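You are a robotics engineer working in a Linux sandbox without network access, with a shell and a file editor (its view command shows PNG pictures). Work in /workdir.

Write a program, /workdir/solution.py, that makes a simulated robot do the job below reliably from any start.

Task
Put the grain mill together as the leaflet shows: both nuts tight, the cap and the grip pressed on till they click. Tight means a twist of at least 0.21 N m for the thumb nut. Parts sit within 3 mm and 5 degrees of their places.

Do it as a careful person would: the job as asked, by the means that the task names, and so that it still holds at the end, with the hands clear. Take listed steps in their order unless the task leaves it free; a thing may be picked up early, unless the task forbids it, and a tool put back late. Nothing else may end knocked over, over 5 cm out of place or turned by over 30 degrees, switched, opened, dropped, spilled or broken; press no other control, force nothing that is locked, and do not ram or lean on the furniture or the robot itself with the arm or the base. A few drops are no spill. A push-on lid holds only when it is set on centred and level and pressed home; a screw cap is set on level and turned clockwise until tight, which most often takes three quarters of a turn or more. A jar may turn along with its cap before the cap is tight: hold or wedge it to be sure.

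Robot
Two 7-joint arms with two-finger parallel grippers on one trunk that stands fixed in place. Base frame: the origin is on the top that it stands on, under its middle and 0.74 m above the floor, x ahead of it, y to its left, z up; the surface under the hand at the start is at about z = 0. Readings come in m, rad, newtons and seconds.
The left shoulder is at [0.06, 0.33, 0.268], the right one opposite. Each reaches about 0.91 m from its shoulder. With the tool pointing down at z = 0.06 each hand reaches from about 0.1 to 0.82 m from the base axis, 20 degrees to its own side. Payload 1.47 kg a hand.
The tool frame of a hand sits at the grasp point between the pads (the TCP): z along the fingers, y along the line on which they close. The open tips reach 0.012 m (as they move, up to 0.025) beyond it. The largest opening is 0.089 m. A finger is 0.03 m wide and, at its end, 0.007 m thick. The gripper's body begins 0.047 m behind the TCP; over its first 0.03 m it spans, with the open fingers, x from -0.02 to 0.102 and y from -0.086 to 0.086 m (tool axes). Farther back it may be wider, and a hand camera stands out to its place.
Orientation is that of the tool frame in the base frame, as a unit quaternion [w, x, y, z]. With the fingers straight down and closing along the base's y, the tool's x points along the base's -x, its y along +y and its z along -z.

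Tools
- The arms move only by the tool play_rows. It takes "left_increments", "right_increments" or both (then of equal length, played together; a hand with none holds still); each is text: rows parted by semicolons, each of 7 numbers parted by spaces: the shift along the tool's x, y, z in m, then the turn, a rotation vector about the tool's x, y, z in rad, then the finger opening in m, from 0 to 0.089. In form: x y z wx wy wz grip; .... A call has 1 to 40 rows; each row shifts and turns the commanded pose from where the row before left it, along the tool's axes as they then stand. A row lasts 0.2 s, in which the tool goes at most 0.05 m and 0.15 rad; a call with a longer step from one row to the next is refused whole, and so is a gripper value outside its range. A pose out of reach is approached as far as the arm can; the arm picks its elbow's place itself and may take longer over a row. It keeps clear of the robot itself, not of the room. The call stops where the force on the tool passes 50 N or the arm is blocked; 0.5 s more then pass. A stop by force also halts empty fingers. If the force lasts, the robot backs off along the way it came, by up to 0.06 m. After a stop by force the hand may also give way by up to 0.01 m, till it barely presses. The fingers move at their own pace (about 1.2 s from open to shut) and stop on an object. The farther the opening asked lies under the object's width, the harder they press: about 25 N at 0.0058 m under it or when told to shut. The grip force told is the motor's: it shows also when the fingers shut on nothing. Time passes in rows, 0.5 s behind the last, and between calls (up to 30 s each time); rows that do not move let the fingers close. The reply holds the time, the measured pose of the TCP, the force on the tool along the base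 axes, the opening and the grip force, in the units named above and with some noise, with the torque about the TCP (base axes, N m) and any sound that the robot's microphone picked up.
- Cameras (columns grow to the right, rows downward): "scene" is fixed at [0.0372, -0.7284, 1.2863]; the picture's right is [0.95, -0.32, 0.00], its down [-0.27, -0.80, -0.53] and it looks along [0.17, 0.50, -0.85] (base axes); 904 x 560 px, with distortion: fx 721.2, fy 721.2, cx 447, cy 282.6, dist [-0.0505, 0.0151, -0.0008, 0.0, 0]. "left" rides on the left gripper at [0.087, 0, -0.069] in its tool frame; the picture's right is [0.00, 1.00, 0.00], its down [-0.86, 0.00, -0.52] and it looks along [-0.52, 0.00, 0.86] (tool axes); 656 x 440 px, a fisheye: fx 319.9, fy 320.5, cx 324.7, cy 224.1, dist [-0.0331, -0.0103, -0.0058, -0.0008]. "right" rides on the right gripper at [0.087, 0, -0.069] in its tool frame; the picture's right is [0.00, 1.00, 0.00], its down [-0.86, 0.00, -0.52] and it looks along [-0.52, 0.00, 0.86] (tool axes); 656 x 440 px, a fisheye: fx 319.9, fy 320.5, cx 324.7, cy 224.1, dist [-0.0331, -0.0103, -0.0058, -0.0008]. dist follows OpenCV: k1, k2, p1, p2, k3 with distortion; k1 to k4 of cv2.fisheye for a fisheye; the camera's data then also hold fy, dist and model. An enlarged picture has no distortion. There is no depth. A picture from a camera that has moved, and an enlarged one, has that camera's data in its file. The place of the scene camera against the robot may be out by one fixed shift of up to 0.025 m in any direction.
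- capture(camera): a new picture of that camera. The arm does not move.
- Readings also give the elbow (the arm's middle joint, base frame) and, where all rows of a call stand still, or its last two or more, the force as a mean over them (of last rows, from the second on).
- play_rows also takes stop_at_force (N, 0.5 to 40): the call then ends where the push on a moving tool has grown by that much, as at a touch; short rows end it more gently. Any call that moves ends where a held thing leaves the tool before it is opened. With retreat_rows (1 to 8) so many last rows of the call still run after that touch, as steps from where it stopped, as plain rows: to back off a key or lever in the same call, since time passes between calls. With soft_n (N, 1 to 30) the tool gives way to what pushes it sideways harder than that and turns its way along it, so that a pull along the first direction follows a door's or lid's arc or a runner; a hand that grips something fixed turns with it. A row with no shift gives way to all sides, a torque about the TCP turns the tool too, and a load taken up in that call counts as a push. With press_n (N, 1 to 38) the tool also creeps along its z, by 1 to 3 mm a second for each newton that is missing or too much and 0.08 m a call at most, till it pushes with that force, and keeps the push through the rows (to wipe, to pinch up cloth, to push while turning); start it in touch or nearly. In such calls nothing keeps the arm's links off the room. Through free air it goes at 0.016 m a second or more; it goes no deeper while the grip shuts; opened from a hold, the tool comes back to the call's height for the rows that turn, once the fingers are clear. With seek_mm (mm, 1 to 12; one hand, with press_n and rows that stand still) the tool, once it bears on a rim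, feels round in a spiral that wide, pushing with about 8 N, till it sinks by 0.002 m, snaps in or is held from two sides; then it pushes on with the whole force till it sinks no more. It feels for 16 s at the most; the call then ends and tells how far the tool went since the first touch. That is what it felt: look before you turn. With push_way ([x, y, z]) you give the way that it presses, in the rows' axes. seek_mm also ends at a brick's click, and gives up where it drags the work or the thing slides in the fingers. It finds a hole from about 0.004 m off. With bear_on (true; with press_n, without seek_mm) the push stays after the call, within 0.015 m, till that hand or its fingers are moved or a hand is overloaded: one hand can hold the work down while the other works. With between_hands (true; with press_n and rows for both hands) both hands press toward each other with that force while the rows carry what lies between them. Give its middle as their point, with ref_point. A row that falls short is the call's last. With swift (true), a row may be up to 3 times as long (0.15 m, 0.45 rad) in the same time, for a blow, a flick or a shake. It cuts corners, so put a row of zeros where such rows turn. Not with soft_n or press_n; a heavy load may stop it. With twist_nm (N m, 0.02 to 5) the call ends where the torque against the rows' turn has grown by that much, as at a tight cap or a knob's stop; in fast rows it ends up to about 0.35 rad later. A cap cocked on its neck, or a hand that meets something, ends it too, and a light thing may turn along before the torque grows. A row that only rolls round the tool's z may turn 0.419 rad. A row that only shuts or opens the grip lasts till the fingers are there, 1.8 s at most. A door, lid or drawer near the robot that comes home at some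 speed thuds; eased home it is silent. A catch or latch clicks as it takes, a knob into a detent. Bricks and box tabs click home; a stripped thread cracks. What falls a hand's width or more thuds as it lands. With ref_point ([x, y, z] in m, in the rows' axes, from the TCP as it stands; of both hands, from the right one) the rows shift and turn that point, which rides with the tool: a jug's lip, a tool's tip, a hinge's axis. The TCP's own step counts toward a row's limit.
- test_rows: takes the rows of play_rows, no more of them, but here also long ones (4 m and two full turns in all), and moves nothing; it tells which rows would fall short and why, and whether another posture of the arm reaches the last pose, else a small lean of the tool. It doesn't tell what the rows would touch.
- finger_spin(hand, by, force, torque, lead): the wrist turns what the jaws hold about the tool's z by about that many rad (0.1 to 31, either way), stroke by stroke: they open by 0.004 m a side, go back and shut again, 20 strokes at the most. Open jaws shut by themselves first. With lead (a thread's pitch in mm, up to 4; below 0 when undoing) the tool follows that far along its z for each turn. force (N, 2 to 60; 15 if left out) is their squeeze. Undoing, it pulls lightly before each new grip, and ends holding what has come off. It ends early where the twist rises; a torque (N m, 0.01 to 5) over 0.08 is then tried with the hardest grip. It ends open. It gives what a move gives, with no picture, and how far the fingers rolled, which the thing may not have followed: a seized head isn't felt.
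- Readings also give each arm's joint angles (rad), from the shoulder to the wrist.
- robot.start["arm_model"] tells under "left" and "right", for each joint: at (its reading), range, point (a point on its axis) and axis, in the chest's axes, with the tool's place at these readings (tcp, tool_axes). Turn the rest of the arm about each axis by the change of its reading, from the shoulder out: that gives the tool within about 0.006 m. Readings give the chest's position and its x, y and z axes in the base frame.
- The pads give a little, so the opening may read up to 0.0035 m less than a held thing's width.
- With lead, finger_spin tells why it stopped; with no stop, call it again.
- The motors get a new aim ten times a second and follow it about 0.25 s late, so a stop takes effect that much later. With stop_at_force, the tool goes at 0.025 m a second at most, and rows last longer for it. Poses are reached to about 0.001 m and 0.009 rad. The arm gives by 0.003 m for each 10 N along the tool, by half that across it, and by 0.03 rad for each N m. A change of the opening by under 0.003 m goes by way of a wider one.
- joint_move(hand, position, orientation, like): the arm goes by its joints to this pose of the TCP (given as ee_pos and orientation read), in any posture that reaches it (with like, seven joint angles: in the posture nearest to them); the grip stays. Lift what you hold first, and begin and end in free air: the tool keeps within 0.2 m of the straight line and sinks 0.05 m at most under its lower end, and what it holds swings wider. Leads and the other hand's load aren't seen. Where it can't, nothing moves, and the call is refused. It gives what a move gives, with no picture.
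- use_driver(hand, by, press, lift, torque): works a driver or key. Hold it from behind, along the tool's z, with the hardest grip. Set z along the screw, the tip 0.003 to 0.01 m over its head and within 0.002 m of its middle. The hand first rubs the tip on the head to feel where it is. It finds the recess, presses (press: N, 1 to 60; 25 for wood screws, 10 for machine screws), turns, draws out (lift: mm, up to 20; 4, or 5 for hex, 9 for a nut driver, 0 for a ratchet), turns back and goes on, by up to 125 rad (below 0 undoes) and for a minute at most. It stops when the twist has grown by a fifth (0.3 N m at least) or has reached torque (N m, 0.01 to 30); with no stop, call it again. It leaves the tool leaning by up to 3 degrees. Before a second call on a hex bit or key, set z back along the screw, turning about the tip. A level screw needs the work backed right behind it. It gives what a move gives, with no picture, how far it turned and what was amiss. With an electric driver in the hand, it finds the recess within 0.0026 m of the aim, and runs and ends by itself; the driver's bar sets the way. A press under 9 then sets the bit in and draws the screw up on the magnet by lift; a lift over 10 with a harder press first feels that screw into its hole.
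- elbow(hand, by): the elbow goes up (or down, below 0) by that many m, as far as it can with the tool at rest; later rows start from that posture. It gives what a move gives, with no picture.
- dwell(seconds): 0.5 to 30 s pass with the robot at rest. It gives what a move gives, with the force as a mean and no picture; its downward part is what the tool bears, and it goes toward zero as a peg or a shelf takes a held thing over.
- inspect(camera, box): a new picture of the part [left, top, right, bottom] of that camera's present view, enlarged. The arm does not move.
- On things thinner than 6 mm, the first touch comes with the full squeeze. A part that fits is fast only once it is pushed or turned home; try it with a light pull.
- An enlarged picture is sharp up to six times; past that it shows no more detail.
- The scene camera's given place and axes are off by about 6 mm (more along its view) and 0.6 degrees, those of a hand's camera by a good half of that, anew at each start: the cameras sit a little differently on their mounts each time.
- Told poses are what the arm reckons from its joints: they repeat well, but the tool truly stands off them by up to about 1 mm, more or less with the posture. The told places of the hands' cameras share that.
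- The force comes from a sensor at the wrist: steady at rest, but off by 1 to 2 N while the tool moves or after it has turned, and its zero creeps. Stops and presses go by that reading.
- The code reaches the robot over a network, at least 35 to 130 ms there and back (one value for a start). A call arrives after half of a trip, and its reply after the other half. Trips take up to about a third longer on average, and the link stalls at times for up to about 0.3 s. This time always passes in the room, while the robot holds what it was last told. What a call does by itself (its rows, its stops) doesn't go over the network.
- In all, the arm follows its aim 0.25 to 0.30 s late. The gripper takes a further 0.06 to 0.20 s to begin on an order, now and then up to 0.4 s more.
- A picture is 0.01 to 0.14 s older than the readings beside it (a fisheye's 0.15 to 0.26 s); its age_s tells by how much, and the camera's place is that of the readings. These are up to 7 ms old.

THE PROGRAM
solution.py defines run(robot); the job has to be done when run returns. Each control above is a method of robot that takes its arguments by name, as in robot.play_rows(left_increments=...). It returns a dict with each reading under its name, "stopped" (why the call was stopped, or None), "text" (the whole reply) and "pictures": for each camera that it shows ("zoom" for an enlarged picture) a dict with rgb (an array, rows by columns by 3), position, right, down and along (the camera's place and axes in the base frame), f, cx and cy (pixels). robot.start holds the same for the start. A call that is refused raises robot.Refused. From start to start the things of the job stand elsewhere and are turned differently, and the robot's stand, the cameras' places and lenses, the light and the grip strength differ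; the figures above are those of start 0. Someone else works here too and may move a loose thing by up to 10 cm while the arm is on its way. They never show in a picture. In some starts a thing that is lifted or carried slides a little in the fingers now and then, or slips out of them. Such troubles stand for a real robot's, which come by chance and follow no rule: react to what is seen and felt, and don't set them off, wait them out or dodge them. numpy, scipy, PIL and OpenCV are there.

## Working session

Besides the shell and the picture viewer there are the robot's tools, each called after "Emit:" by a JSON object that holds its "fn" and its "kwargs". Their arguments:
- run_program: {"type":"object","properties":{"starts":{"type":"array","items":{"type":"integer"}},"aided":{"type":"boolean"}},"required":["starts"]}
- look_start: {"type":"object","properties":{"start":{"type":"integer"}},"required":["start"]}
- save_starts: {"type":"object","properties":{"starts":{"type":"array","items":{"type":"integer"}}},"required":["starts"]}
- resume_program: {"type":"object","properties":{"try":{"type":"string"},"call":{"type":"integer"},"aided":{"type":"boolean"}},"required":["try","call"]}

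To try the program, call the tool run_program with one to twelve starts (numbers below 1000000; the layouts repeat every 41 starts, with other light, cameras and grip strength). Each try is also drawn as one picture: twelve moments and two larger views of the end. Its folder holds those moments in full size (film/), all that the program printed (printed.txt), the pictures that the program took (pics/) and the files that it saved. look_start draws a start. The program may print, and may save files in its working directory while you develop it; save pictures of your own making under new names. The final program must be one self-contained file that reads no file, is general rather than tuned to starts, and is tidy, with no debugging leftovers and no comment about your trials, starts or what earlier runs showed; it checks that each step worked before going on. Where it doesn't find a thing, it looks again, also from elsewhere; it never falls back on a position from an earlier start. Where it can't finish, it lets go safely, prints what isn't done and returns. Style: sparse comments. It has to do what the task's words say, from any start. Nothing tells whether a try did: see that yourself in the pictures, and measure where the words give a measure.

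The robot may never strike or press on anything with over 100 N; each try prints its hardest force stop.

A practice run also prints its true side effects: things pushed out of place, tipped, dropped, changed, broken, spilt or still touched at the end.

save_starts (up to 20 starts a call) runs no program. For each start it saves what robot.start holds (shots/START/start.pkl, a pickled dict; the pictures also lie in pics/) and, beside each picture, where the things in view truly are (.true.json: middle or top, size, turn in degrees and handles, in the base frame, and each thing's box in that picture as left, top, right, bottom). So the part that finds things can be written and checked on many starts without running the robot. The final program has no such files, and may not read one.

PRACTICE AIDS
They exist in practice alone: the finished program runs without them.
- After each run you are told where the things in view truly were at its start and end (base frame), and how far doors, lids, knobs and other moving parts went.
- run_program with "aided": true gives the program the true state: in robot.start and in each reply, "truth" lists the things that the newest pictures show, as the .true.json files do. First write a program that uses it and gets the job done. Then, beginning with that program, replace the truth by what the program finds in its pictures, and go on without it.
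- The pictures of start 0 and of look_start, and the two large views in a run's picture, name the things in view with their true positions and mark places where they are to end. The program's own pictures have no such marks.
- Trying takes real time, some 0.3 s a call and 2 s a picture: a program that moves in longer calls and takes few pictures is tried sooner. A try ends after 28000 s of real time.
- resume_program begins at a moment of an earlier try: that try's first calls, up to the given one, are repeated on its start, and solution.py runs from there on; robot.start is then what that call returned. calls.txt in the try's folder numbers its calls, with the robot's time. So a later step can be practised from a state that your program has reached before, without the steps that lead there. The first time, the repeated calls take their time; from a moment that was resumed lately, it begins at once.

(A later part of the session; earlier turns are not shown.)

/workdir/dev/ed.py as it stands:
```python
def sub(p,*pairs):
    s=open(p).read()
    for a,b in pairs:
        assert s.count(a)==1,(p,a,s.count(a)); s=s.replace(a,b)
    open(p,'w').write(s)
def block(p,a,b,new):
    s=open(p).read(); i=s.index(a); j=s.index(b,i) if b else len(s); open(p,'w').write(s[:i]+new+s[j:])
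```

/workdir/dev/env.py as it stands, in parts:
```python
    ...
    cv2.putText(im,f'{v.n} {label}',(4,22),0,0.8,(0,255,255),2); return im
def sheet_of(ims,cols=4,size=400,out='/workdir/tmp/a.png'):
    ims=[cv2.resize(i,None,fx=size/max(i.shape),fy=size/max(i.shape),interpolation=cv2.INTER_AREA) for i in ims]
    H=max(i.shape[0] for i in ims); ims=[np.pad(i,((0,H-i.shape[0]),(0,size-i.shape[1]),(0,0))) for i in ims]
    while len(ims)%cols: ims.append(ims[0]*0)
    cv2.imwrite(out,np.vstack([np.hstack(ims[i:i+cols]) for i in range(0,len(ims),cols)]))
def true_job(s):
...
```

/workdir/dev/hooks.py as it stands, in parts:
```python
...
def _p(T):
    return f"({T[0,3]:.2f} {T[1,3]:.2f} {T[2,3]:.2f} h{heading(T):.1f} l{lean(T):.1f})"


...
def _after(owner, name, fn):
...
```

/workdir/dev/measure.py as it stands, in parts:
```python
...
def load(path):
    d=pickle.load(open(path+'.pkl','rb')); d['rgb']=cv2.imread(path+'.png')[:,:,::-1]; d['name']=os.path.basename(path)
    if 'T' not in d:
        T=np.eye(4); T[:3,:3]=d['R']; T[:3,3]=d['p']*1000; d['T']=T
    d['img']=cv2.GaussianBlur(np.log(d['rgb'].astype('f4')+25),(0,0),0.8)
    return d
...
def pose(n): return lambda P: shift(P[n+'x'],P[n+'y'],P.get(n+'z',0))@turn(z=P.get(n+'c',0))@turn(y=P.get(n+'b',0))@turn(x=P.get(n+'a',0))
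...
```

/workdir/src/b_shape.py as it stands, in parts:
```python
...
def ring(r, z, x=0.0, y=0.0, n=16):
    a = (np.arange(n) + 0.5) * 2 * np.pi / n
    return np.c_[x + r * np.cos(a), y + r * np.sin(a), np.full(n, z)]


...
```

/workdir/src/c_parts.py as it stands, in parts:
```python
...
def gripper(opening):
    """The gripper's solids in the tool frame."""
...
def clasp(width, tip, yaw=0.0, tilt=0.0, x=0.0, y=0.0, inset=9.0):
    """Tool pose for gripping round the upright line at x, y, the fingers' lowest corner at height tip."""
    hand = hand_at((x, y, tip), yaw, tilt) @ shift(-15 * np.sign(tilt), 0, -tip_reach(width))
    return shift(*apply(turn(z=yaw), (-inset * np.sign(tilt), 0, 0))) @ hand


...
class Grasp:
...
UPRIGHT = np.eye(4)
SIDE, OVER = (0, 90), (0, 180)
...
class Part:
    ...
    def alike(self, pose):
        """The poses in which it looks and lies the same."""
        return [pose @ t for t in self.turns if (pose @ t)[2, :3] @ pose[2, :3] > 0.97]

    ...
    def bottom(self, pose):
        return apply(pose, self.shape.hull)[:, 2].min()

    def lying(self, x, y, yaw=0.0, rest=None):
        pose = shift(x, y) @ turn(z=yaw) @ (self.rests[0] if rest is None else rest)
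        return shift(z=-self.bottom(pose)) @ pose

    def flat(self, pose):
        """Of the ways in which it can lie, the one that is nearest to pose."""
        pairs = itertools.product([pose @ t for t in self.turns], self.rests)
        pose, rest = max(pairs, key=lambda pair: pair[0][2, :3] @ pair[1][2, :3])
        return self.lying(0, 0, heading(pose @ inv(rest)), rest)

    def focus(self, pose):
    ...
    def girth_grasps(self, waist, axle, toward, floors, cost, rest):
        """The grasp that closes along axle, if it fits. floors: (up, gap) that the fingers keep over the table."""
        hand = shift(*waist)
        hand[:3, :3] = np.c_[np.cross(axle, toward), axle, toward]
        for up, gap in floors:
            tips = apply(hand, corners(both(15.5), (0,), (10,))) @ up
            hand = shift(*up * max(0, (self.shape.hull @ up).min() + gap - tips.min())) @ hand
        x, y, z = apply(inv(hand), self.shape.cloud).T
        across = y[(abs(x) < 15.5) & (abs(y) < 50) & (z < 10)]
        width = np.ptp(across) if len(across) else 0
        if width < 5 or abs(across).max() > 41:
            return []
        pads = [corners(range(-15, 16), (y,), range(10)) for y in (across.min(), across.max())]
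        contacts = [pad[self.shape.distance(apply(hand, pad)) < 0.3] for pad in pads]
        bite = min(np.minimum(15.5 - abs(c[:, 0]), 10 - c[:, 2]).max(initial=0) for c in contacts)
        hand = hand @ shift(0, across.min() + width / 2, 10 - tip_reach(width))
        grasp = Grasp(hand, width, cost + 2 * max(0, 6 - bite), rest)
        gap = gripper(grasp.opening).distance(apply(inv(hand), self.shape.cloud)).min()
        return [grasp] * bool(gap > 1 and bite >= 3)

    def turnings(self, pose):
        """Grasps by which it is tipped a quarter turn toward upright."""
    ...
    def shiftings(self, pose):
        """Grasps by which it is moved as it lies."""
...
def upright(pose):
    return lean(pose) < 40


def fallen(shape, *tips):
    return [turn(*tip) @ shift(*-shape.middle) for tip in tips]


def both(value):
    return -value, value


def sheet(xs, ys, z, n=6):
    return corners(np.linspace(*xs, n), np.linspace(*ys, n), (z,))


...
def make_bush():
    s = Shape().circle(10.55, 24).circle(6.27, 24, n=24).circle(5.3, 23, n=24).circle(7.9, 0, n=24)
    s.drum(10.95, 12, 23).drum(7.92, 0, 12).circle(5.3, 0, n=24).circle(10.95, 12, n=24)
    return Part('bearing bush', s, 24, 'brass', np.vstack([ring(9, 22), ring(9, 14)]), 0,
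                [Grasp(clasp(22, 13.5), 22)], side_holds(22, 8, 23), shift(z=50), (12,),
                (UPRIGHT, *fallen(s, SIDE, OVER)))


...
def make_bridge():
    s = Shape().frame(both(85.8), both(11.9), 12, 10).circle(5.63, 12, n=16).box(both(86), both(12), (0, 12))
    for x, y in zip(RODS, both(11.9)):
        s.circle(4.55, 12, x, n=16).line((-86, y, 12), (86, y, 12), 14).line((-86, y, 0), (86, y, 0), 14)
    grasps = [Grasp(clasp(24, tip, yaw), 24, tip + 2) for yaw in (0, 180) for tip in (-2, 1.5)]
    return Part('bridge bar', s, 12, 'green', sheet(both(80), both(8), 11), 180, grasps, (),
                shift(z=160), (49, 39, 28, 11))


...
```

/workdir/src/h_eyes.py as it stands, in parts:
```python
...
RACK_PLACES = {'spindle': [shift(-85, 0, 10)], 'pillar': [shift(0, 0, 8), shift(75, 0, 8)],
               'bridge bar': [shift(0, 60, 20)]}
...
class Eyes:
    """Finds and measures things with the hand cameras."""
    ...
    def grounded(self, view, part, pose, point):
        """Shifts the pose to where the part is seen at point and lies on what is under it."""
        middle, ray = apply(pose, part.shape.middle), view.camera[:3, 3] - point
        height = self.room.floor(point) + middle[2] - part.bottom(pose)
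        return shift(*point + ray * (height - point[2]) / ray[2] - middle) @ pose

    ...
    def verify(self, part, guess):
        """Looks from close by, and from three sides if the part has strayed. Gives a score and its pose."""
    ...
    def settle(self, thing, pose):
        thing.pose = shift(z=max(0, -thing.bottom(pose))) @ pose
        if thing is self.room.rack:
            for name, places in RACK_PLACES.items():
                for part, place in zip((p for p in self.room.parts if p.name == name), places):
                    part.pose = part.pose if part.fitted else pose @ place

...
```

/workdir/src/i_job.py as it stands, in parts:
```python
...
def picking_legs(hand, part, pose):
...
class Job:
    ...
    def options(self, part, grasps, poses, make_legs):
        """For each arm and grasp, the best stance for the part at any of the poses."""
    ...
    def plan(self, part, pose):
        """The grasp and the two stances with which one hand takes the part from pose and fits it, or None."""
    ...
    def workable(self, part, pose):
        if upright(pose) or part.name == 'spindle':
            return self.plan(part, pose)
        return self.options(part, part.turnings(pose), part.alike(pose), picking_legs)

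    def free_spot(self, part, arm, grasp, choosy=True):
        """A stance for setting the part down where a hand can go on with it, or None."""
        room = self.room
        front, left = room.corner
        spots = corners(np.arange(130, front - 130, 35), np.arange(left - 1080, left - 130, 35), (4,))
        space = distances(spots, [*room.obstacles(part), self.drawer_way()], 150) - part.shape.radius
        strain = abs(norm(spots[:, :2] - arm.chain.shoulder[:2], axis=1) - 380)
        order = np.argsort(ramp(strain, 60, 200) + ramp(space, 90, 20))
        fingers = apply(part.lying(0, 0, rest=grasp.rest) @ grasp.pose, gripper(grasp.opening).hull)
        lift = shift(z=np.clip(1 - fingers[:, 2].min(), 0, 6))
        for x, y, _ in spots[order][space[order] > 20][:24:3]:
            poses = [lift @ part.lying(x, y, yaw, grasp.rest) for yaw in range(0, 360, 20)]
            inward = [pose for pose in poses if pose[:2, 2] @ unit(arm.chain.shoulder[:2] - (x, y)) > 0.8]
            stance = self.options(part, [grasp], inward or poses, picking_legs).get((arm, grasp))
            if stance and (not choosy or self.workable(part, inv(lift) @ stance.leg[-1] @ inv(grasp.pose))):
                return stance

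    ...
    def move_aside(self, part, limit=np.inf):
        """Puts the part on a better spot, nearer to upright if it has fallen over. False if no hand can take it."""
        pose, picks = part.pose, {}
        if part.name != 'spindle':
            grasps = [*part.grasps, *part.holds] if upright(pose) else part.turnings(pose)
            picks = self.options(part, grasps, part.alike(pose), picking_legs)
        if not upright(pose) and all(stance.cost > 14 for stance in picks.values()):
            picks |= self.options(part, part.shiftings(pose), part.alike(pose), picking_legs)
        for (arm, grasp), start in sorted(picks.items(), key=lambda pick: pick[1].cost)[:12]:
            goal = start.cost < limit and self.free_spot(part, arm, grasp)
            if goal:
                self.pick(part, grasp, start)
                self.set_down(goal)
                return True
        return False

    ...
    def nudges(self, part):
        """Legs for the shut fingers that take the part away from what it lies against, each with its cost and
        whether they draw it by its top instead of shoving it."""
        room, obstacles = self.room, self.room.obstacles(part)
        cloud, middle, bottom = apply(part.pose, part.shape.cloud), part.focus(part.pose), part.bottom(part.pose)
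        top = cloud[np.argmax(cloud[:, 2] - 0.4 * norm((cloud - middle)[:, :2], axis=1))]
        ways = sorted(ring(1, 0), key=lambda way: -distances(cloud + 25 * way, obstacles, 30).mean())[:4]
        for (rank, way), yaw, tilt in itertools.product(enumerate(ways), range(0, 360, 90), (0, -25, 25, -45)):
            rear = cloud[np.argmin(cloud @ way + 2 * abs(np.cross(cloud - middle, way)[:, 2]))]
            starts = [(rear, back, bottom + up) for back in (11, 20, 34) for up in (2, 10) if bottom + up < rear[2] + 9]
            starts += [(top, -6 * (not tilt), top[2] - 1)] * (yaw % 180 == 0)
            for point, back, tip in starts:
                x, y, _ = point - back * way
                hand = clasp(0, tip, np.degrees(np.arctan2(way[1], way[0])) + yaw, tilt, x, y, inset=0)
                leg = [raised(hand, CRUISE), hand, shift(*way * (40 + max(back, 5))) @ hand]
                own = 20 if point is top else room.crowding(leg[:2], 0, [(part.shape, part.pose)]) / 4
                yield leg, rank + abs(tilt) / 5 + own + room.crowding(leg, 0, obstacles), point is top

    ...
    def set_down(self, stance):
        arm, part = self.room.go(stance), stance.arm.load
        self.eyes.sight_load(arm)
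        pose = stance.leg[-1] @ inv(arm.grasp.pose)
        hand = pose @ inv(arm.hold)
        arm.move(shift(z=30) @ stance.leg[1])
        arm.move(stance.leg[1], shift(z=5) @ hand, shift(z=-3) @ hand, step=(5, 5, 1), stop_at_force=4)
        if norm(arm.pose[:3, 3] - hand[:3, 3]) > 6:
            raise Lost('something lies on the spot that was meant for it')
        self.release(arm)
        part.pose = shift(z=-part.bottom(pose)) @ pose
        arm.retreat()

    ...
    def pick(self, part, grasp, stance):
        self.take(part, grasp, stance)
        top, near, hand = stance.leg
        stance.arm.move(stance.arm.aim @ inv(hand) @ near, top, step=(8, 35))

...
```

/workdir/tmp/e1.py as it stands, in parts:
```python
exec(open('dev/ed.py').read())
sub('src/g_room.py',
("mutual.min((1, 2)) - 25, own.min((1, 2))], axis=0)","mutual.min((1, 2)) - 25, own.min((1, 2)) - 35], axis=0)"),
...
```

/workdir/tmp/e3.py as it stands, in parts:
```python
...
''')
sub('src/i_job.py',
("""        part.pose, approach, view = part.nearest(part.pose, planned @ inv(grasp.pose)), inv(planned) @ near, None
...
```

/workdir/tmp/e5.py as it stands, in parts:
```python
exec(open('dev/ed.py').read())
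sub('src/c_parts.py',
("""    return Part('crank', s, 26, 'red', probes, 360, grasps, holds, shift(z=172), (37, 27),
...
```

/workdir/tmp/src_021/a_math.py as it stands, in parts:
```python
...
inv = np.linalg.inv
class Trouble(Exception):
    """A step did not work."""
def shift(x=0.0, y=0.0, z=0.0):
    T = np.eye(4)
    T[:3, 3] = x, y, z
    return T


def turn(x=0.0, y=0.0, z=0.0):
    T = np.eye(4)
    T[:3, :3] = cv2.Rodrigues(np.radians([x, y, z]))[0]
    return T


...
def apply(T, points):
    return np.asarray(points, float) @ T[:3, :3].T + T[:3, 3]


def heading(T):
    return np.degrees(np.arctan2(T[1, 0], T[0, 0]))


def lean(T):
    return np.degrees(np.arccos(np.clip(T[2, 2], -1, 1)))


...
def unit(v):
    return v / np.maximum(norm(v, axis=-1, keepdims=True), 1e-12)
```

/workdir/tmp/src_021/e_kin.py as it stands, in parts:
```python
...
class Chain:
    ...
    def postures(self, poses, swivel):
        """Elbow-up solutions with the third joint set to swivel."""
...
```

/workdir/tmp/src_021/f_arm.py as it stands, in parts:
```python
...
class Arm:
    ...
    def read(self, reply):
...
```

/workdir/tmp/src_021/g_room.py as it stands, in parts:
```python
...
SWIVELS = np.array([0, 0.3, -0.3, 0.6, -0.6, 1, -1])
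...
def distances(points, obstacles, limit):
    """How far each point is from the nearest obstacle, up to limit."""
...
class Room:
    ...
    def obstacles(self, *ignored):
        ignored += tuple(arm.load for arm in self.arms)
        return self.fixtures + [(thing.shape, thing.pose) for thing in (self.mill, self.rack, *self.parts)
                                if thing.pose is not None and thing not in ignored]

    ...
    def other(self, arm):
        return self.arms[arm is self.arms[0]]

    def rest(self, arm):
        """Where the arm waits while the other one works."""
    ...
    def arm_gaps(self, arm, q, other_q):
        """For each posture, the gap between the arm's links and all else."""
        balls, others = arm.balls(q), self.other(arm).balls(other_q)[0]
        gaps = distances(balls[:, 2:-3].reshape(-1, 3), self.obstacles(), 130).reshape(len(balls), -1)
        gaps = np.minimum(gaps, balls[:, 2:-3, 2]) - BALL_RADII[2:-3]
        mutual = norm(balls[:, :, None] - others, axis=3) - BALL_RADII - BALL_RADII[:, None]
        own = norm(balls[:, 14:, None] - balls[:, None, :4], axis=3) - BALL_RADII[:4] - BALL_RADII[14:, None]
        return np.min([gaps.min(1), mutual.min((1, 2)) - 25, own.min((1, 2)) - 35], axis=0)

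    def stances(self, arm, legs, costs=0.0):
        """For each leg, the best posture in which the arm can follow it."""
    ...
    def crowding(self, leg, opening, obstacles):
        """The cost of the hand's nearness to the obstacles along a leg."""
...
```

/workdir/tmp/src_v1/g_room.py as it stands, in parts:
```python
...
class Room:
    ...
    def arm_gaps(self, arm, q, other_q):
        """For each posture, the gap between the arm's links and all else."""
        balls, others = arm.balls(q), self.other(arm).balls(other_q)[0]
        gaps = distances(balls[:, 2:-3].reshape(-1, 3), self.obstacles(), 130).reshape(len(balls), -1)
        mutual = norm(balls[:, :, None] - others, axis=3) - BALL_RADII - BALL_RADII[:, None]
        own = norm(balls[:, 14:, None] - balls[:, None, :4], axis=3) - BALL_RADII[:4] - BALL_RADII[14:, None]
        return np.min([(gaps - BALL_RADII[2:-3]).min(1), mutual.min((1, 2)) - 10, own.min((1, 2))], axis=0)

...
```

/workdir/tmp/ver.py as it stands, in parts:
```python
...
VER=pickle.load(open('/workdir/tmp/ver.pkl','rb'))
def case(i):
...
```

```bash
cd /workdir && cat > tmp/t29.py <<'E'
__name__='x'; exec(open('/workdir/tmp/ver.py').read())
C=pickle.load(open('/workdir/tmp/c29.pkl','rb')) if os.path.exists('/workdir/tmp/c29.pkl') else {}
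for i in map(int,sys.argv[1:]):
    rec,vs,part,p=case(i); e=rec.eyes; t=time.time()
    it=itertools.cycle(vs); Eyes.close_up=lambda *x: next(it); Eyes.look_at=lambda *x: vs[0].arm
    g=e.grounded(vs[0],part,part.rests[0],p)
    if part.name in RACK_PLACES: g=shift(*VER[i]['at'])@turn(z=VER[i]['h']); g=e.grounded(vs[0],part,part.flat(g),apply(g,part.shape.middle))
    if i not in C: C[i]=e.verify(part,g)[1]; pickle.dump(C,open('/workdir/tmp/c29.pkl','wb'))
    e.settle(part,C[i]); job=Job.__new__(Job); job.room,job.eyes=rec.room,e
    pl=job.plan(part,part.pose); print(i,part.name,_p(part.pose),'plan',pl and (pl[0].width,round(pl[1].cost),round(pl[2].cost)))
    Job.pick=lambda j,part,g,s: print('  pick',part.name,g.width,s.arm.side,round(s.cost)); Job.set_down=lambda *a:None
    print('  aside',job.move_aside(part)); t=time.time()
    legs,costs,top=zip(*job.nudges(part)); d={s:t for arm in rec.room.arms for s,t in zip(rec.room.stances(arm,legs,costs),top)}
    for s in sorted(d,key=lambda s:s.cost)[:3]: print('  nudge',len(legs),round(s.cost,1),d[s],s.arm.side,_p(s.leg[1]),(s.leg[2]-s.leg[1])[:3,3],round(time.time()-t))
E
python tmp/t29.py 33 38 8 10
```

```text
33 bridge bar (272.24 -219.30 14.60 h-92.1 l32.4) plan None
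  aside False
  nudge 416 10.9 False right (282.38 -339.69 45.55 h11.3 l155.0) [-14.44  72.58   0.  ] 7
  nudge 416 11.8 False right (279.65 -325.96 45.55 h11.3 l155.0) [-11.71  58.85   0.  ] 7
  nudge 416 12.5 False right (277.90 -317.13 45.55 h11.3 l155.0) [-9.95 50.02  0.  ] 7
38 crank (467.96 -47.95 8.25 h177.9 l35.9) plan None
  pick crank 15.6 right 5
  aside True
  nudge 416 21.7 True right (435.14 -44.91 112.12 h11.3 l180.0) [44.14  8.78  0.  ] 5
  nudge 416 22.3 True left (435.14 -44.91 112.12 h11.3 l180.0) [44.14  8.78  0.  ] 5
  nudge 416 22.5 True left (435.14 -44.91 112.12 h-168.8 l180.0) [44.14  8.78  0.  ] 5
8 bearing bush (226.66 -227.62 15.72 h-88.2 l102.4) plan None
  aside False
  nudge 416 37.8 True right (212.43 -227.25 50.71 h78.7 l155.0) [ -8.78 -44.14   0.  ] 10
  nudge 416 38.9 True right (212.43 -227.25 50.71 h-101.3 l155.0) [ -8.78 -44.14   0.  ] 10
  nudge 416 41.6 True right (213.81 -227.25 50.71 h101.3 l155.0) [  8.78 -44.14   0.  ] 10
10 bearing bush (193.46 -223.87 10.74 h-24.7 l90.0) plan None
  aside False
  nudge 416 36.5 True right (204.56 -230.44 48.36 h78.7 l155.0) [ -8.78 -44.14   0.  ] 11
  nudge 416 36.5 True right (204.56 -230.44 48.36 h-101.3 l155.0) [ -8.78 -44.14   0.  ] 11
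  nudge 416 38.7 True right (203.28 -229.91 48.36 h56.3 l155.0) [-25.   -37.42   0.  ] 11
```

```bash
cd /workdir && cat >> tmp/t29.py <<'E'
    if os.environ.get('DBG'):
        room=rec.room; print(_p(room.mill.pose),[a.chain.shoulder for a in room.arms]); costs=np.array(costs); print(np.sort(costs)[:10])
        for k in np.argsort(costs)[:4]:
            for a in room.arms:
                q,sl=a.chain.postures(np.repeat(legs[k][1][None],7,0),SWIVELS); print(_p(legs[k][1]),a.side,sl,room.arm_gaps(a,q,room.rest(room.other(a)).q).round())
        cv2.imwrite('/workdir/tmp/a.png',globals()['_top'](room))
E
sed -i 's/^C=pickle/_top=top;C=pickle/' tmp/t29.py; DBG=1 python tmp/t29.py 10
```

```text
10 bearing bush (193.46 -223.87 10.74 h-24.7 l90.0) plan None
  aside False
  nudge 416 36.5 True right (204.56 -230.44 48.36 h78.7 l155.0) [ -8.78 -44.14   0.  ] 11
  nudge 416 36.5 True right (204.56 -230.44 48.36 h-101.3 l155.0) [ -8.78 -44.14   0.  ] 11
  nudge 416 38.7 True right (203.28 -229.91 48.36 h56.3 l155.0) [-25.   -37.42   0.  ] 11
(307.85 -115.47 -0.16 h-90.0 l0.0) [array([ 60. , 330. , 268.1]), array([  60. , -330. ,  268.1])]
[ 5.47  5.62  5.76  6.8   6.91  8.38  8.54  9.98 10.09 10.09]
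(215.49 -185.80 33.77 h168.8 l180.0) left [0.99 1.15 0.83 1.22 0.67 1.23 0.43] [13. 13. 13. 13. 13. 13. -0.]
(215.49 -185.80 33.77 h168.8 l180.0) right [0.01 0.02 0.02 0.03 0.03 0.07 0.07] [ -4.  -6.  -5. -18.  -2. -41.   7.]
(212.75 -199.53 33.77 h-11.3 l180.0) left [1.26 1.26 1.26 1.28 1.22 1.19 0.91] [ 2.  2.  2.  2.  2.  2. -3.]
(212.75 -199.53 33.77 h-11.3 l180.0) right [-0.03 -0.02 -0.02 -0.   -0.    0.04  0.04] [-15. -15. -16. -27. -13. -47.  -3.]
(212.75 -199.53 33.77 h168.8 l180.0) left [1.01 1.17 0.84 1.28 0.68 1.19 0.45] [ 2.  2.  2.  2.  2.  2. -3.]
(212.75 -199.53 33.77 h168.8 l180.0) right [-0.03 -0.02 -0.02 -0.   -0.    0.04  0.04] [-15. -15. -16. -27. -13. -47.  -4.]
(211.00 -208.36 33.77 h168.8 l180.0) left [1.01 1.18 0.85 1.24 0.68 1.17 0.46] [-5. -5. -5. -5. -5. -5. -8.]
(211.00 -208.36 33.77 h168.8 l180.0) right [-0.05 -0.05 -0.05 -0.03 -0.03  0.01  0.01] [-22. -21. -23. -32. -20. -50. -10.]
```

View /workdir/tmp/a.png

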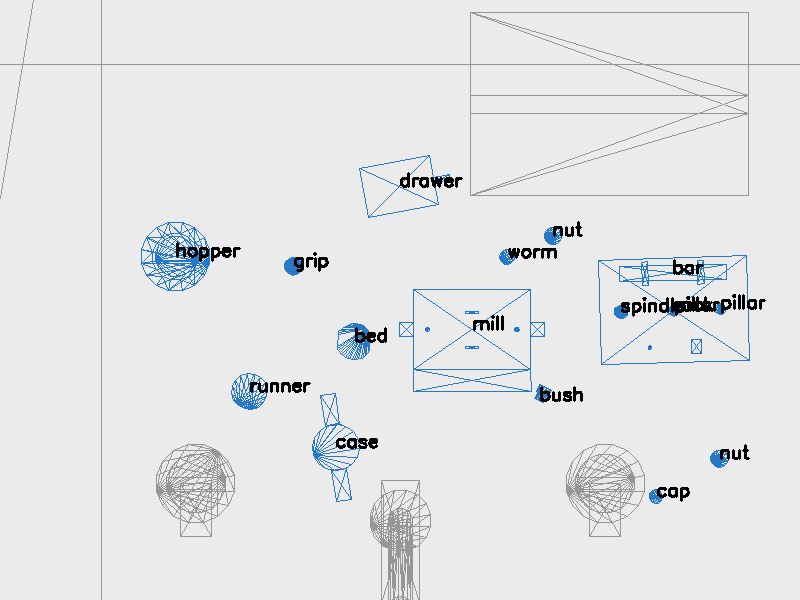

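```bash
cd /workdir && python - <<'E'
exec(open('dev/ed.py').read())
sub('src/g_room.py',("mutual.min((1, 2)) - 25","mutual.min((1, 2)) - 10"))
sub('src/c_parts.py',("for tip in (-2, 1.5)]\n    return Part('bridge bar', s, 12, 'green', sheet(both(80), both(8), 11), 180, grasps, (),\n                shift(z=160), (49, 39, 28, 11))",
 """for tip in (-2, 1.5)]
    holds = [Grasp(clasp(24, 7, x=x), 24, 12) for x in (0, -20, 20)]
    return Part('bridge bar', s, 12, 'green', sheet(both(80), both(8), 11), 180, grasps, holds,
                shift(z=160), (49, 39, 28, 11), (UPRIGHT, *fallen(s, (90, 0))))"""))
E
python tmp/t29.py 33 10
```

```text
33 bridge bar (272.24 -219.30 14.60 h-92.1 l32.4) plan None
  aside False
  nudge 416 10.9 False right (282.38 -339.69 45.55 h11.3 l155.0) [-14.44  72.58   0.  ] 9
  nudge 416 11.8 False right (279.65 -325.96 45.55 h11.3 l155.0) [-11.71  58.85   0.  ] 9
  nudge 416 12.5 False right (277.90 -317.13 45.55 h11.3 l155.0) [-9.95 50.02  0.  ] 9
10 bearing bush (193.46 -223.87 10.74 h-24.7 l90.0) plan None
  pick bearing bush 23.0040385689097 left 24
  aside True
  nudge 416 36.5 True right (204.56 -230.44 48.36 h78.7 l155.0) [ -8.78 -44.14   0.  ] 12
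  nudge 416 36.5 True right (204.56 -230.44 48.36 h-101.3 l155.0) [ -8.78 -44.14   0.  ] 12
  nudge 416 38.7 True right (203.28 -229.91 48.36 h56.3 l155.0) [-25.   -37.42   0.  ] 12
```

```bash
cd /workdir && python - <<'E'
exec(open('dev/ed.py').read())
sub('src/c_parts.py',("    holds = [Grasp(clasp(24, 7, x=x), 24, 12) for x in (0, -20, 20)]\n",""),("180, grasps, holds,\n                shift(z=160)","180, grasps, (),\n                shift(z=160)"))
sub('src/i_job.py',("        if not upright(pose) and all(stance.cost > 14 for stance in picks.values()):","        if (not upright(pose) or part.strayed and not picks) and all(pick.cost > 14 for pick in picks.values()):"),
("        ways = sorted(ring(1, 0), key=lambda way: -distances(cloud + 25 * way, obstacles, 30).mean())[:4]\n",
"""
        def hindrance(way):
            return np.ptp(cloud @ way) / 15 - distances(cloud + 25 * way, obstacles, 30).mean()

        ways = sorted(ring(1, 0), key=hindrance)[:4]
"""))
E
python tmp/t29.py 33 38;  cat tmp/t15.py | head -30
```

```text
33 bridge bar (272.24 -219.30 14.60 h-92.1 l32.4) plan None
  aside False
  nudge 416 23.5 True left (281.83 -220.71 53.93 h-11.3 l180.0) [44.14 -8.78  0.  ] 7
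  nudge 416 24.6 True left (281.83 -218.37 53.93 h11.3 l180.0) [44.14  8.78  0.  ] 7
  nudge 416 24.8 True left (281.83 -220.71 53.93 h168.8 l180.0) [44.14 -8.78  0.  ] 7
38 crank (467.96 -47.95 8.25 h177.9 l35.9) plan None
  pick crank 15.6 right 5
  aside True
  nudge 416 7.1 False right (451.50 -88.14 35.65 h-11.2 l180.0) [14.44 72.58  0.  ] 6
  nudge 416 7.3 False left (451.50 -88.14 35.65 h-11.2 l180.0) [14.44 72.58  0.  ] 6
  nudge 416 15.1 False right (450.75 -73.72 39.76 h-11.2 l155.0) [11.71 58.85  0.  ] 6
exec(open('/workdir/dev/env.py').read())
def sw(self,pose,q): self.pose=self.aim=pose; self.q=q; return True
Arm.swing=sw; Arm.reaches=lambda *a: True
def pick(j,part,g,st):
    a=j.room.go(st); a.load,a.hold,a.width,a.grasp=part,inv(g.pose),g.width,g; j.note+=f"[{part.name[-5:]} {st.arm.side[0]} w{g.width:.0f} t{180-lean(st.leg[-1]):.0f} {st.cost:.0f}"
def down(j,st):
    g=st.arm.grasp
    a=j.room.go(st); P=st.leg[-1]@inv(g.pose); j.note+=f" ->l{lean(P):.0f} up{a.load.bottom(P):.1f}]"; a.load.pose=shift(z=-a.load.bottom(P))@P; a.load=None; a.width=OPEN
Job.pick=pick; Job.set_down=down
rng=np.random.default_rng(int(sys.argv[1]))
job=true_job(int(sys.argv[1])); room=job.room
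for i,part in enumerate(room.parts):
    for k,rest in enumerate(part.rests):
        if k==0 and part.name not in RACK_PLACES or i in (9,12) or (k==0 and part.name=='spindle'): continue
        if len(sys.argv)>2 and str(i) not in sys.argv[2:]: continue
        while True:
            x,y=rng.uniform((150,-400),(520,400))
            P=part.lying(x,y,rng.uniform(0,360),rest)
            if distances(apply(P,part.shape.cloud),room.obstacles(part),99).min()>20: break
        part.pose=P; job.note=''; t=time.time()
        try: g=job.fetch(part); r=f'ok {g.cost:.0f}'
        except Trouble as e: r='FAIL '+str(e)
        for a in room.arms: a.load=None; a.width=OPEN
        print(part.name,k,P[:2,3].round(),job.note,r,round(time.time()-t),flush=True)
    part.pose=room.mill.pose@part.seat; part.fitted=True
```

```bash
cd /workdir && cat >> tmp/t29.py <<'E'
    if os.environ.get('DBG2'):
        G=part.shiftings(part.pose); print(len(G),[(round(g.width),round(180-lean(part.pose@g.pose)),round(g.cost),rec.room.crowding(picking_legs(part.pose@g.pose,part,part.pose)[0],g.opening,rec.room.obstacles(part))) for g in G[:14]])
E
DBG2=1 python tmp/t29.py 33; python tmp/t15.py 3 10 & python tmp/t15.py 4 10; wait
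```

```text
33 bridge bar (272.24 -219.30 14.60 h-92.1 l32.4) plan None
  aside False
  nudge 416 23.5 True left (281.83 -220.71 53.93 h-11.3 l180.0) [44.14 -8.78  0.  ] 7
  nudge 416 24.6 True left (281.83 -218.37 53.93 h11.3 l180.0) [44.14  8.78  0.  ] 7
  nudge 416 24.8 True left (281.83 -220.71 53.93 h168.8 l180.0) [44.14 -8.78  0.  ] 7
32 [(23, 1, 14, inf), (23, 1, 16, inf), (23, 1, 14, inf), (23, 1, 16, inf), (23, 20, 14, inf), (23, 20, 16, inf), (23, 20, 14, inf), (23, 20, 16, inf), (23, 40, 14, inf), (23, 40, 16, inf), (23, 40, 14, inf), (23, 40, 16, inf), (23, 56, 14, inf), (23, 56, 16, inf)]
bridge bar 0 [351. 322.] [e bar l w24 t0 6 ok 4 1
bridge bar 0 [403. 256.] [e bar l w24 t0 5 ok 6 1Traceback (most recent call last):
  File "/workdir/tmp/t15.py", line 21, in <module>
    try: g=job.fetch(part); r=f'ok {g.cost:.0f}'
           ~~~~~~~~~^^^^^^
  File "/workdir/src/i_job.py", line 398, in fetch
    self.make_room(part)
    ~~~~~~~~~~~~~~^^^^^^
  File "/workdir/src/i_job.py", line 114, in make_room
    self.nudge(part)
    ~~~~~~~~~~^^^^^^
  File "/workdir/src/i_job.py", line 146, in nudge
    arm.set_grip(0)
    ~~~~~~~~~~~~^^^
  File "/workdir/src/f_arm.py", line 122, in set_grip
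    self.play([self.aim])
    ~~~~~~~~~^^^^^^^^^^^^
  File "/workdir/src/f_arm.py", line 93, in play
    self.read(self.robot.play_rows(**self.rows(poses), **options))
              ^^^^^^^^^^^^^^^^^^^^
AttributeError: 'FakeRobot' object has no attribute 'play_rows'
Traceback (most recent call last):
  File "/workdir/tmp/t15.py", line 21, in <module>
    try: g=job.fetch(part); r=f'ok {g.cost:.0f}'
           ~~~~~~~~~^^^^^^
  File "/workdir/src/i_job.py", line 398, in fetch
    self.make_room(part)
    ~~~~~~~~~~~~~~^^^^^^
  File "/workdir/src/i_job.py", line 114, in make_room
    self.nudge(part)
    ~~~~~~~~~~^^^^^^
  File "/workdir/src/i_job.py", line 146, in nudge
    arm.set_grip(0)
    ~~~~~~~~~~~~^^^
  File "/workdir/src/f_arm.py", line 122, in set_grip
    self.play([self.aim])
    ~~~~~~~~~^^^^^^^^^^^^
  File "/workdir/src/f_arm.py", line 93, in play
    self.read(self.robot.play_rows(**self.rows(poses), **options))
              ^^^^^^^^^^^^^^^^^^^^
AttributeError: 'FakeRobot' object has no attribute 'play_rows'
```

```bash
cd /workdir && python - <<'E'
exec(open('dev/ed.py').read())
sub('src/c_parts.py',("(49, 39, 28, 11), (UPRIGHT, *fallen(s, (90, 0))))","(49, 39, 28, 11), waists=[(x, 0, 6) for x in (0, -23, 23)])"),
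("x, y, z = apply(inv(hand), self.shape.cloud).T","x, y, z = apply(inv(hand), np.vstack([self.shape.cloud, self.shape.points])).T"))
E
python tmp/t29.py 33 10; (python tmp/t15.py 3 > tmp/o1.txt 2>&1 & python tmp/t15.py 14 > tmp/o2.txt 2>&1; wait; cut -c1-110 tmp/o1.txt | grep -v ' ok ' ; cut -c1-110 tmp/o2.txt | grep -v ' ok '; wc -l tmp/o1.txt tmp/o2.txt); ./build.sh dev/hooks.py dev/main_job.py
```

```text
33 bridge bar (272.24 -219.30 14.60 h-92.1 l32.4) plan None
  aside False
  nudge 416 23.5 True left (281.83 -220.71 53.93 h-11.3 l180.0) [44.14 -8.78  0.  ] 7
  nudge 416 24.6 True left (281.83 -218.37 53.93 h11.3 l180.0) [44.14  8.78  0.  ] 7
  nudge 416 24.8 True left (281.83 -220.71 53.93 h168.8 l180.0) [44.14 -8.78  0.  ] 7
10 bearing bush (193.46 -223.87 10.74 h-24.7 l90.0) plan None
  aside False
  nudge 416 36.5 True right (204.56 -230.44 48.36 h78.7 l155.0) [ -8.78 -44.14   0.  ] 13
  nudge 416 36.5 True right (204.56 -230.44 48.36 h-101.3 l155.0) [ -8.78 -44.14   0.  ] 13
  nudge 416 36.7 True right (203.28 -229.91 48.36 h56.3 l155.0) [-25.   -37.42   0.  ] 13
Traceback (most recent call last):
  File "/workdir/tmp/t15.py", line 21, in <module>
    try: g=job.fetch(part); r=f'ok {g.cost:.0f}'
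           ~~~~~~~~~^^^^^^
  File "/workdir/src/i_job.py", line 398, in fetch
    self.make_room(part)
    ~~~~~~~~~~~~~~^^^^^^
  File "/workdir/src/i_job.py", line 114, in make_room
    self.nudge(part)
    ~~~~~~~~~~^^^^^^
  File "/workdir/src/i_job.py", line 146, in nudge
    arm.set_grip(0)
    ~~~~~~~~~~~~^^^
  File "/workdir/src/f_arm.py", line 122, in set_grip
    self.play([self.aim])
    ~~~~~~~~~^^^^^^^^^^^^
  File "/workdir/src/f_arm.py", line 93, in play
    self.read(self.robot.play_rows(**self.rows(poses), **options))
              ^^^^^^^^^^^^^^^^^^^^
AttributeError: 'FakeRobot' object has no attribute 'play_rows'
Traceback (most recent call last):
  File "/workdir/tmp/t15.py", line 21, in <module>
    try: g=job.fetch(part); r=f'ok {g.cost:.0f}'
           ~~~~~~~~~^^^^^^
  File "/workdir/src/i_job.py", line 398, in fetch
    self.make_room(part)
    ~~~~~~~~~~~~~~^^^^^^
  File "/workdir/src/i_job.py", line 114, in make_room
    self.nudge(part)
    ~~~~~~~~~~^^^^^^
  File "/workdir/src/i_job.py", line 146, in nudge
    arm.set_grip(0)
    ~~~~~~~~~~~~^^^
  File "/workdir/src/f_arm.py", line 122, in set_grip
    self.play([self.aim])
    ~~~~~~~~~^^^^^^^^^^^^
  File "/workdir/src/f_arm.py", line 93, in play
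    self.read(self.robot.play_rows(**self.rows(poses), **options))
              ^^^^^^^^^^^^^^^^^^^^
AttributeError: 'FakeRobot' object has no attribute 'play_rows'
  20 tmp/o1.txt
  25 tmp/o2.txt
  45 total
2246 solution.py
```

```bash
cd /workdir && python - <<'E'
exec(open('dev/ed.py').read())
sub('src/c_parts.py',("x, y, z = apply(inv(hand), np.vstack([self.shape.cloud, self.shape.points])).T","x, y, z = apply(inv(hand), self.shape.cloud).T"))
sub('tmp/t29.py',("for g in G[:14]])","for g in G if lean(part.pose@g.pose)>170])"))
E
DBG2=1 python tmp/t29.py 33; grep ' ok ' tmp/o1.txt tmp/o2.txt | cut -c1-100
```

```text
33 bridge bar (272.24 -219.30 14.60 h-92.1 l32.4) plan None
  aside False
  nudge 416 23.5 True left (281.83 -220.71 53.93 h-11.3 l180.0) [44.14 -8.78  0.  ] 6
  nudge 416 24.6 True left (281.83 -218.37 53.93 h11.3 l180.0) [44.14  8.78  0.  ] 6
  nudge 416 24.8 True left (281.83 -220.71 53.93 h168.8 l180.0) [44.14 -8.78  0.  ] 6
96 [(23, 1, 14, inf), (23, 1, 16, inf), (23, 1, 14, inf), (23, 1, 16, inf), (23, 1, 14, inf), (23, 1, 16, inf), (23, 1, 14, inf), (23, 1, 16, inf), (23, 1, 14, np.float64(7.486288641467982)), (23, 1, 16, inf), (23, 1, 14, np.float64(7.527906016165264)), (23, 1, 16, inf), (23, 1, 14, inf), (23, 1, 16, inf), (23, 1, 14, inf), (23, 1, 16, inf), (23, 1, 14, inf), (23, 1, 16, inf), (23, 1, 14, inf), (23, 1, 16, inf), (23, 1, 14, np.float64(7.527906016165264)), (23, 1, 16, inf), (23, 1, 14, np.float64(7.486288641467982)), (23, 1, 16, inf)]
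tmp/o2.txt:bearing bush 1 [351. 193.] [ bush l w22 t36 1 ->l0 up-0.0][ bush l w22 t0 0 ok 8 4
tmp/o2.txt:bearing bush 2 [389. 189.] [ bush l w22 t45 9 ->l90 up4.9][ bush l w22 t36 5 ->l0 up-0.0]
tmp/o2.txt:bed stone 1 [476.  33.] [stone l w58 t36 1 ->l0 up3.7][stone l w58 t0 0 ok 5 4
tmp/o2.txt:bed stone 2 [493. 202.] [stone l w58 t36 1 ->l90 up0.0][stone l w58 t45 5 ->l0 up3.4][sto
tmp/o2.txt:spindle 1 [253. 323.] [indle l w7 t45 11 ok 4 3
```

```bash
cd /workdir && python - <<'E'
exec(open('dev/ed.py').read())
sub('src/c_parts.py',("""        return self.lying(0, 0, heading(pose @ inv(rest)), rest)
""","""        flat = self.lying(0, 0, heading(pose @ inv(rest)), rest)
        return shift(*apply(pose - flat, self.shape.middle)[:2]) @ flat
"""),('"""Of the ways in which it can lie, the one','"""Of the ways in which it can lie on the table, the one'),
("shift(z=50), (12,),\n                (UPRIGHT, *fallen(s, SIDE, OVER)))","shift(z=50), (12,),\n                (UPRIGHT, *fallen(s, SIDE, OVER, (0, 76))))"))
sub('src/i_job.py',("self.workable(part, inv(lift) @ stance.leg[-1] @ inv(grasp.pose))","self.workable(part, part.flat(stance.leg[-1] @ inv(grasp.pose)))"),
("        part.pose = shift(z=-part.bottom(pose)) @ pose\n","        part.pose = part.flat(pose)\n"))
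sub('tmp/t15.py',("Job.pick=pick;","def _nu(j,p): raise Trouble('nudge')\nJob.nudge=_nu; Job.pick=pick;"))
E
python tmp/t29.py 33 10| grep -v nudge; (python tmp/t15.py 3 > tmp/o1.txt 2>&1 & python tmp/t15.py 14 > tmp/o2.txt 2>&1; wait;  grep -v ' ok ' tmp/o1.txt tmp/o2.txt | cut -c1-140; wc -l tmp/o1.txt tmp/o2.txt); ./build.sh dev/hooks.py dev/main_job.py
```

```text
33 bridge bar (272.24 -219.30 14.60 h-92.1 l32.4) plan None
  aside False
10 bearing bush (193.46 -223.87 10.74 h-24.7 l90.0) plan None
  pick bearing bush 23.0040385689097 left 24
  aside True
tmp/o1.txt:bed stone 2 [360. 337.] [opper l w9 t26 0 ->l0 up0.0] FAIL nudge 9
tmp/o1.txt:crank 3 [449. 242.]  FAIL nudge 3
tmp/o2.txt:pillar 0 [ 152. -282.] [e cap l w22 t20 5 ->l0 up-0.0] FAIL nudge 20
  20 tmp/o1.txt
  20 tmp/o2.txt
  40 total
2247 solution.py
```

```bash
cd /workdir && cat > tmp/dbg.py <<'E'
_after(Job,'options',lambda r,j,part,gs,poses,ml: len(gs)>1 and print('   opt',part.name,len(gs),len(poses),ml.__name__,_p(poses[0]),sorted(round(s.cost) for s in r.values())[:5]))
_after(Job,'free_spot',lambda r,j,part,arm,g,*a: print('   spot',arm.side,round(g.width),r is not None))
E
sed -i 's/^for i in map(int,sys.argv\[1:\]):/if os.environ.get("OPT"): exec(open("tmp\/dbg.py").read())\n&/' tmp/t29.py; OPT=1 python tmp/t29.py 33 | head -12; cat > tmp/t30.py <<'E'
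exec(open('/workdir/dev/env.py').read()); exec(open('tmp/dbg.py').read())
Job.pick=lambda j,part,g,s: print('  pick',part.name,g.width,s.arm.side,round(s.cost)); Job.set_down=lambda *a:None
job=true_job(3); room=job.room
for i,k,x,y in ((2,2,360,337),(13,3,449,242)):
    for p in room.parts[:i]: p.pose=room.mill.pose@p.seat; p.fitted=True
    part=room.parts[i]
    for yaw in (0,60,120,180,240,300)[:3 if i==2 else 6]:
        part.pose=part.lying(x,y,yaw,part.rests[k]); print(yaw,job.move_aside(part))
E
python tmp/t30.py | uniq | cut -c1-120 | head -50
```

```text
   opt bridge bar 4 1 picking_legs (272.24 -219.30 14.60 h-92.1 l32.4) []
   opt bridge bar 4 2 fitting_legs (207.56 84.95 159.98 h-90.0 l0.1) [1, 1, 2, 2, 4]
33 bridge bar (272.24 -219.30 14.60 h-92.1 l32.4) plan None
   opt bridge bar 4 1 picking_legs (272.24 -219.30 14.60 h-92.1 l32.4) []
   opt bridge bar 96 1 picking_legs (272.24 -219.30 14.60 h-92.1 l32.4) [32, 32, 32, 33]
   spot right 23 False
   spot right 23 False
   spot right 23 False
   spot right 23 False
  aside False
  nudge 416 23.5 True left (281.83 -220.71 53.93 h-11.3 l180.0) [44.14 -8.78  0.  ] 6
  nudge 416 24.6 True left (281.83 -218.37 53.93 h11.3 l180.0) [44.14  8.78  0.  ] 6
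   opt bed stone 6 2 picking_legs (360.00 337.00 18.00 h180.0 l180.0) [1, 2, 2, 4, 4]
   opt bed stone 6 1 picking_legs (345.79 405.34 26.00 h-40.0 l90.0) []
   spot left 58 False
   opt bed stone 6 1 picking_legs (345.79 405.34 26.00 h-40.0 l90.0) []
   spot left 58 False
   opt bed stone 6 1 picking_legs (345.79 405.34 26.00 h-40.0 l90.0) []
   spot left 58 False
   spot right 58 False
   opt bed stone 6 1 picking_legs (343.08 -13.10 26.00 h-20.0 l90.0) []
   spot right 58 False
   opt bed stone 6 1 picking_legs (343.08 -13.10 26.00 h-20.0 l90.0) []
   spot right 58 False
   opt bed stone 6 1 picking_legs (343.08 -13.10 26.00 h-20.0 l90.0) []
   opt bed stone 6 1 picking_legs (340.00 57.44 26.00 h0.0 l90.0) [9, 10, 11, 12]
   spot right 58 True
  pick bed stone 57.77603165551515 right 5
0 True
   opt bed stone 6 2 picking_legs (360.00 337.00 18.00 h-120.0 l180.0) [2, 4, 6, 7]
   opt bed stone 6 1 picking_legs (345.79 405.34 26.00 h-40.0 l90.0) []
   spot left 58 False
   opt bed stone 6 1 picking_legs (345.79 405.34 26.00 h-40.0 l90.0) []
   spot left 58 False
   opt bed stone 6 1 picking_legs (345.79 405.34 26.00 h-40.0 l90.0) []
   spot left 58 False
60 False
   opt bed stone 6 2 picking_legs (360.00 337.00 18.00 h-60.0 l180.0) [5]
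   spot left 58 False
120 False
   opt crank 2 1 picking_legs (449.00 242.00 27.15 h0.0 l167.9) []
   opt crank 76 1 picking_legs (449.00 242.00 27.15 h0.0 l167.9) [15, 15, 15, 15, 15]
   opt crank 2 1 picking_legs (452.39 422.85 27.15 h20.0 l167.9) [2, 5]
   spot left 22 True
  pick crank 21.577276168871073 left 15
0 True
   opt crank 2 1 picking_legs (449.00 242.00 27.15 h60.0 l167.9) []
   opt crank 76 1 picking_legs (449.00 242.00 27.15 h60.0 l167.9) [14, 14, 14, 14, 15]
   opt crank 2 1 picking_legs (452.39 422.85 27.15 h20.0 l167.9) [2, 5]
   spot left 16 True
  pick crank 15.6 left 14
60 True
   opt crank 2 1 picking_legs (449.00 242.00 27.15 h120.0 l167.9) []
   opt crank 76 1 picking_legs (449.00 242.00 27.15 h120.0 l167.9) [15, 15, 15, 15, 16]
   opt crank 2 1 picking_legs (452.39 422.85 27.15 h20.0 l167.9) [2, 5]
   spot left 16 True
  pick crank 15.6 left 15
120 True
   opt crank 2 1 picking_legs (449.00 242.00 27.15 h180.0 l167.9) [1, 1]
   spot left 22 False
180 False
   opt crank 2 1 picking_legs (449.00 242.00 27.15 h-120.0 l167.9) [5, 5]
```

```bash
cd /workdir && python - <<'E'
exec(open('dev/ed.py').read())
block('src/i_job.py',"        pose, picks = part.pose, {}\n","        for (arm, grasp), start in sorted",'''        pose, grasps = part.pose, part.shiftings(part.pose) if lean(part.pose) > 17 else []
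        if part.name != 'spindle':
            grasps += [*part.grasps, *part.holds] if upright(pose) else part.turnings(pose)
        picks = self.options(part, grasps, part.alike(pose), picking_legs)
''')
sub('src/i_job.py',("[:24:3]","[:48:3]"))
E
(python tmp/t15.py 3 1 2 13 > tmp/o1.txt 2>&1 & python tmp/t15.py 7 1 2 8 13 > tmp/o2.txt 2>&1; wait;  cat tmp/o1.txt tmp/o2.txt | awk '{print $1,$2,$3,$(NF-2),$(NF-1),$NF}' | tr '\n' '|'); ./build.sh dev/hooks.py dev/main_job.py
```

```text
bearing bush 1 ok 8 7|bearing bush 2 ok 8 25|bearing bush 3 ok 8 12|bed stone 1 ok 8 11|bed stone 2 its place 34|crank 1 [441. ok 2 32|crank 2 [229. ok 4 27|crank 3 [500. its place 38|bearing bush 1 ok 9 7|bearing bush 2 ok 9 60|bearing bush 3 ok 9 7|bed stone 1 ok 5 10|bed stone 2 ok 6 19|pillar 0 [ ok 5 4|pillar 1 [367. ok 5 9|crank 1 [338. ok 1 15|crank 2 [290. ok 1 30|crank 3 [473. its place 54|2245 solution.py
```

```bash
cd /workdir && cat > tmp/t31.py <<'E'
exec(open('/workdir/dev/env.py').read())
for mk in (make_bed,make_crank,make_runner):
    part=mk()
    for k,rest in enumerate(part.rests[1:],1):
        G=part.turnings(rest); o=[]
        for g in G:
            a=apply(part.lying(0,0,rest=rest)@g.pose,gripper(g.opening).hull)[:,2].min(); b=apply(part.lying(0,0,rest=g.rest)@g.pose,gripper(g.opening).hull)[:,2].min()
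            o.append(f'w{g.width:.0f} t{180-lean(rest@g.pose):.0f}/{180-lean(g.rest@g.pose):.0f} {a:.1f}/{b:.1f}')
        print(part.name,k,sorted(set(o)))
E
python tmp/t31.py; grep -h 'its place' tmp/o1.txt tmp/o2.txt | cut -c1-250
```

```text
bed stone 1 ['w58 t36/54 11.0/-18.8', 'w58 t36/54 11.0/-2.7', 'w58 t45/45 9.9/-2.4', 'w58 t54/36 -6.9/-2.1', 'w58 t54/36 9.2/-2.1']
bed stone 2 ['w58 t36/54 3.7/-6.9', 'w58 t36/54 3.7/9.2', 'w58 t45/45 3.4/9.9', 'w58 t54/36 -13.0/11.0', 'w58 t54/36 3.1/11.0']
crank 1 ['w8 t45/46 1.3/0.8', 'w8 t45/46 1.3/2.7', 'w8 t45/46 1.3/4.6', 'w8 t54/38 -11.1/1.6', 'w8 t54/38 -11.1/3.5', 'w8 t54/38 -11.1/5.4', 'w8 t54/38 1.3/1.6', 'w8 t54/38 1.3/3.5', 'w8 t54/38 1.3/5.4']
crank 2 ['w8 t36/55 1.3/-7.7', 'w8 t36/55 1.3/2.3', 'w8 t45/46 1.3/0.8', 'w8 t45/46 1.3/2.7', 'w8 t45/46 1.3/4.6', 'w8 t54/38 -11.1/1.6', 'w8 t54/38 -11.1/3.5', 'w8 t54/38 -11.1/5.4', 'w8 t54/38 1.3/1.6', 'w8 t54/38 1.3/3.5', 'w8 t54/38 1.3/5.4']
crank 3 ['w22 t38/54 2.8/-17.2', 'w22 t38/54 2.8/-4.9']
runner stone 1 ['w57 t36/54 13.3/-18.7', 'w57 t36/54 13.3/-2.7', 'w57 t45/45 12.2/-2.4', 'w57 t54/36 -4.4/-2.1', 'w57 t54/36 11.5/-2.1']
runner stone 2 ['w57 t36/54 3.7/-4.4', 'w57 t36/54 3.7/11.5', 'w57 t45/45 3.4/12.2', 'w57 t54/36 -12.9/13.3', 'w57 t54/36 3.1/13.3']
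bed stone 2 [360. 337.] [stone l w52 t40 15 ->l180 up-0.0][stone l w52 t1 14 ->l180 up0.0][stone l w52 t1 14 ->l180 up0.0][stone l w52 t1 14 ->l180 up0.0][stone l w52 t1 14 ->l180 up0.0] FAIL no hand can take it to its place 34
crank 3 [500. 274.] [crank l w22 t1 14 ->l168 up0.0][crank l w16 t1 14 ->l168 up0.0][crank l w16 t1 14 ->l168 up0.0][crank l w16 t1 14 ->l168 up0.0][crank l w16 t1 14 ->l168 up0.0] FAIL no hand can take it to its place 38
crank 3 [473. 130.] [crank l w22 t20 15 ->l168 up0.0][crank l w16 t1 14 ->l168 up0.0][crank l w16 t1 14 ->l168 up0.0][crank l w16 t1 14 ->l168 up0.0][crank l w16 t1 14 ->l168 up0.0] FAIL no hand can take it to its place 54
```

```bash
cd /workdir && python - <<'E'
exec(open('dev/ed.py').read())
block('src/i_job.py',"        for x, y, _ in spots[order]","            if stance and (not choosy",'''        for (x, y, _), facing in itertools.product(spots[order][space[order] > 20][:48:3], (1.1, 0)):
            poses = [lift @ part.lying(x, y, yaw, grasp.rest) for yaw in range(0, 360, 20)]
            poses = [pose for pose in poses if abs(pose[:2, 2] @ unit(arm.chain.shoulder[:2] - (x, y)) - facing) < 0.3]
            stance = poses and self.options(part, [grasp], poses, picking_legs).get((arm, grasp))
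''')
sub('src/i_job.py',('"""A stance for setting the part down where a hand can go on with it, or None."""','"""A stance for setting the part down where a hand can go on with it, or None. A part that is to lie\n        on its side has its top toward the arm, or else across."""'))
E
(python tmp/t15.py 3 1 2 13 > tmp/o1.txt 2>&1 & python tmp/t15.py 7 1 2 8 13 > tmp/o2.txt 2>&1; wait;  cat tmp/o1.txt tmp/o2.txt | awk '{print $1,$2,$3,$(NF-2),$(NF-1),$NF}' | tr '\n' '|'); ./build.sh dev/hooks.py dev/main_job.py
```

```text
bearing bush 1 ok 8 8|bearing bush 2 ok 8 27|bearing bush 3 ok 8 11|bed stone 1 ok 8 9|bed stone 2 ok 8 14|crank 1 [441. ok 2 24|crank 2 [229. ok 2 28|crank 3 [500. ok 2 26|bearing bush 1 ok 9 6|bearing bush 2 ok 9 38|bearing bush 3 ok 9 6|bed stone 1 ok 5 10|bed stone 2 ok 5 14|pillar 0 [ ok 5 5|pillar 1 [367. ok 5 11|crank 1 [338. ok 1 14|crank 2 [290. ok 1 23|crank 3 [473. ok 1 23|2246 solution.py
```

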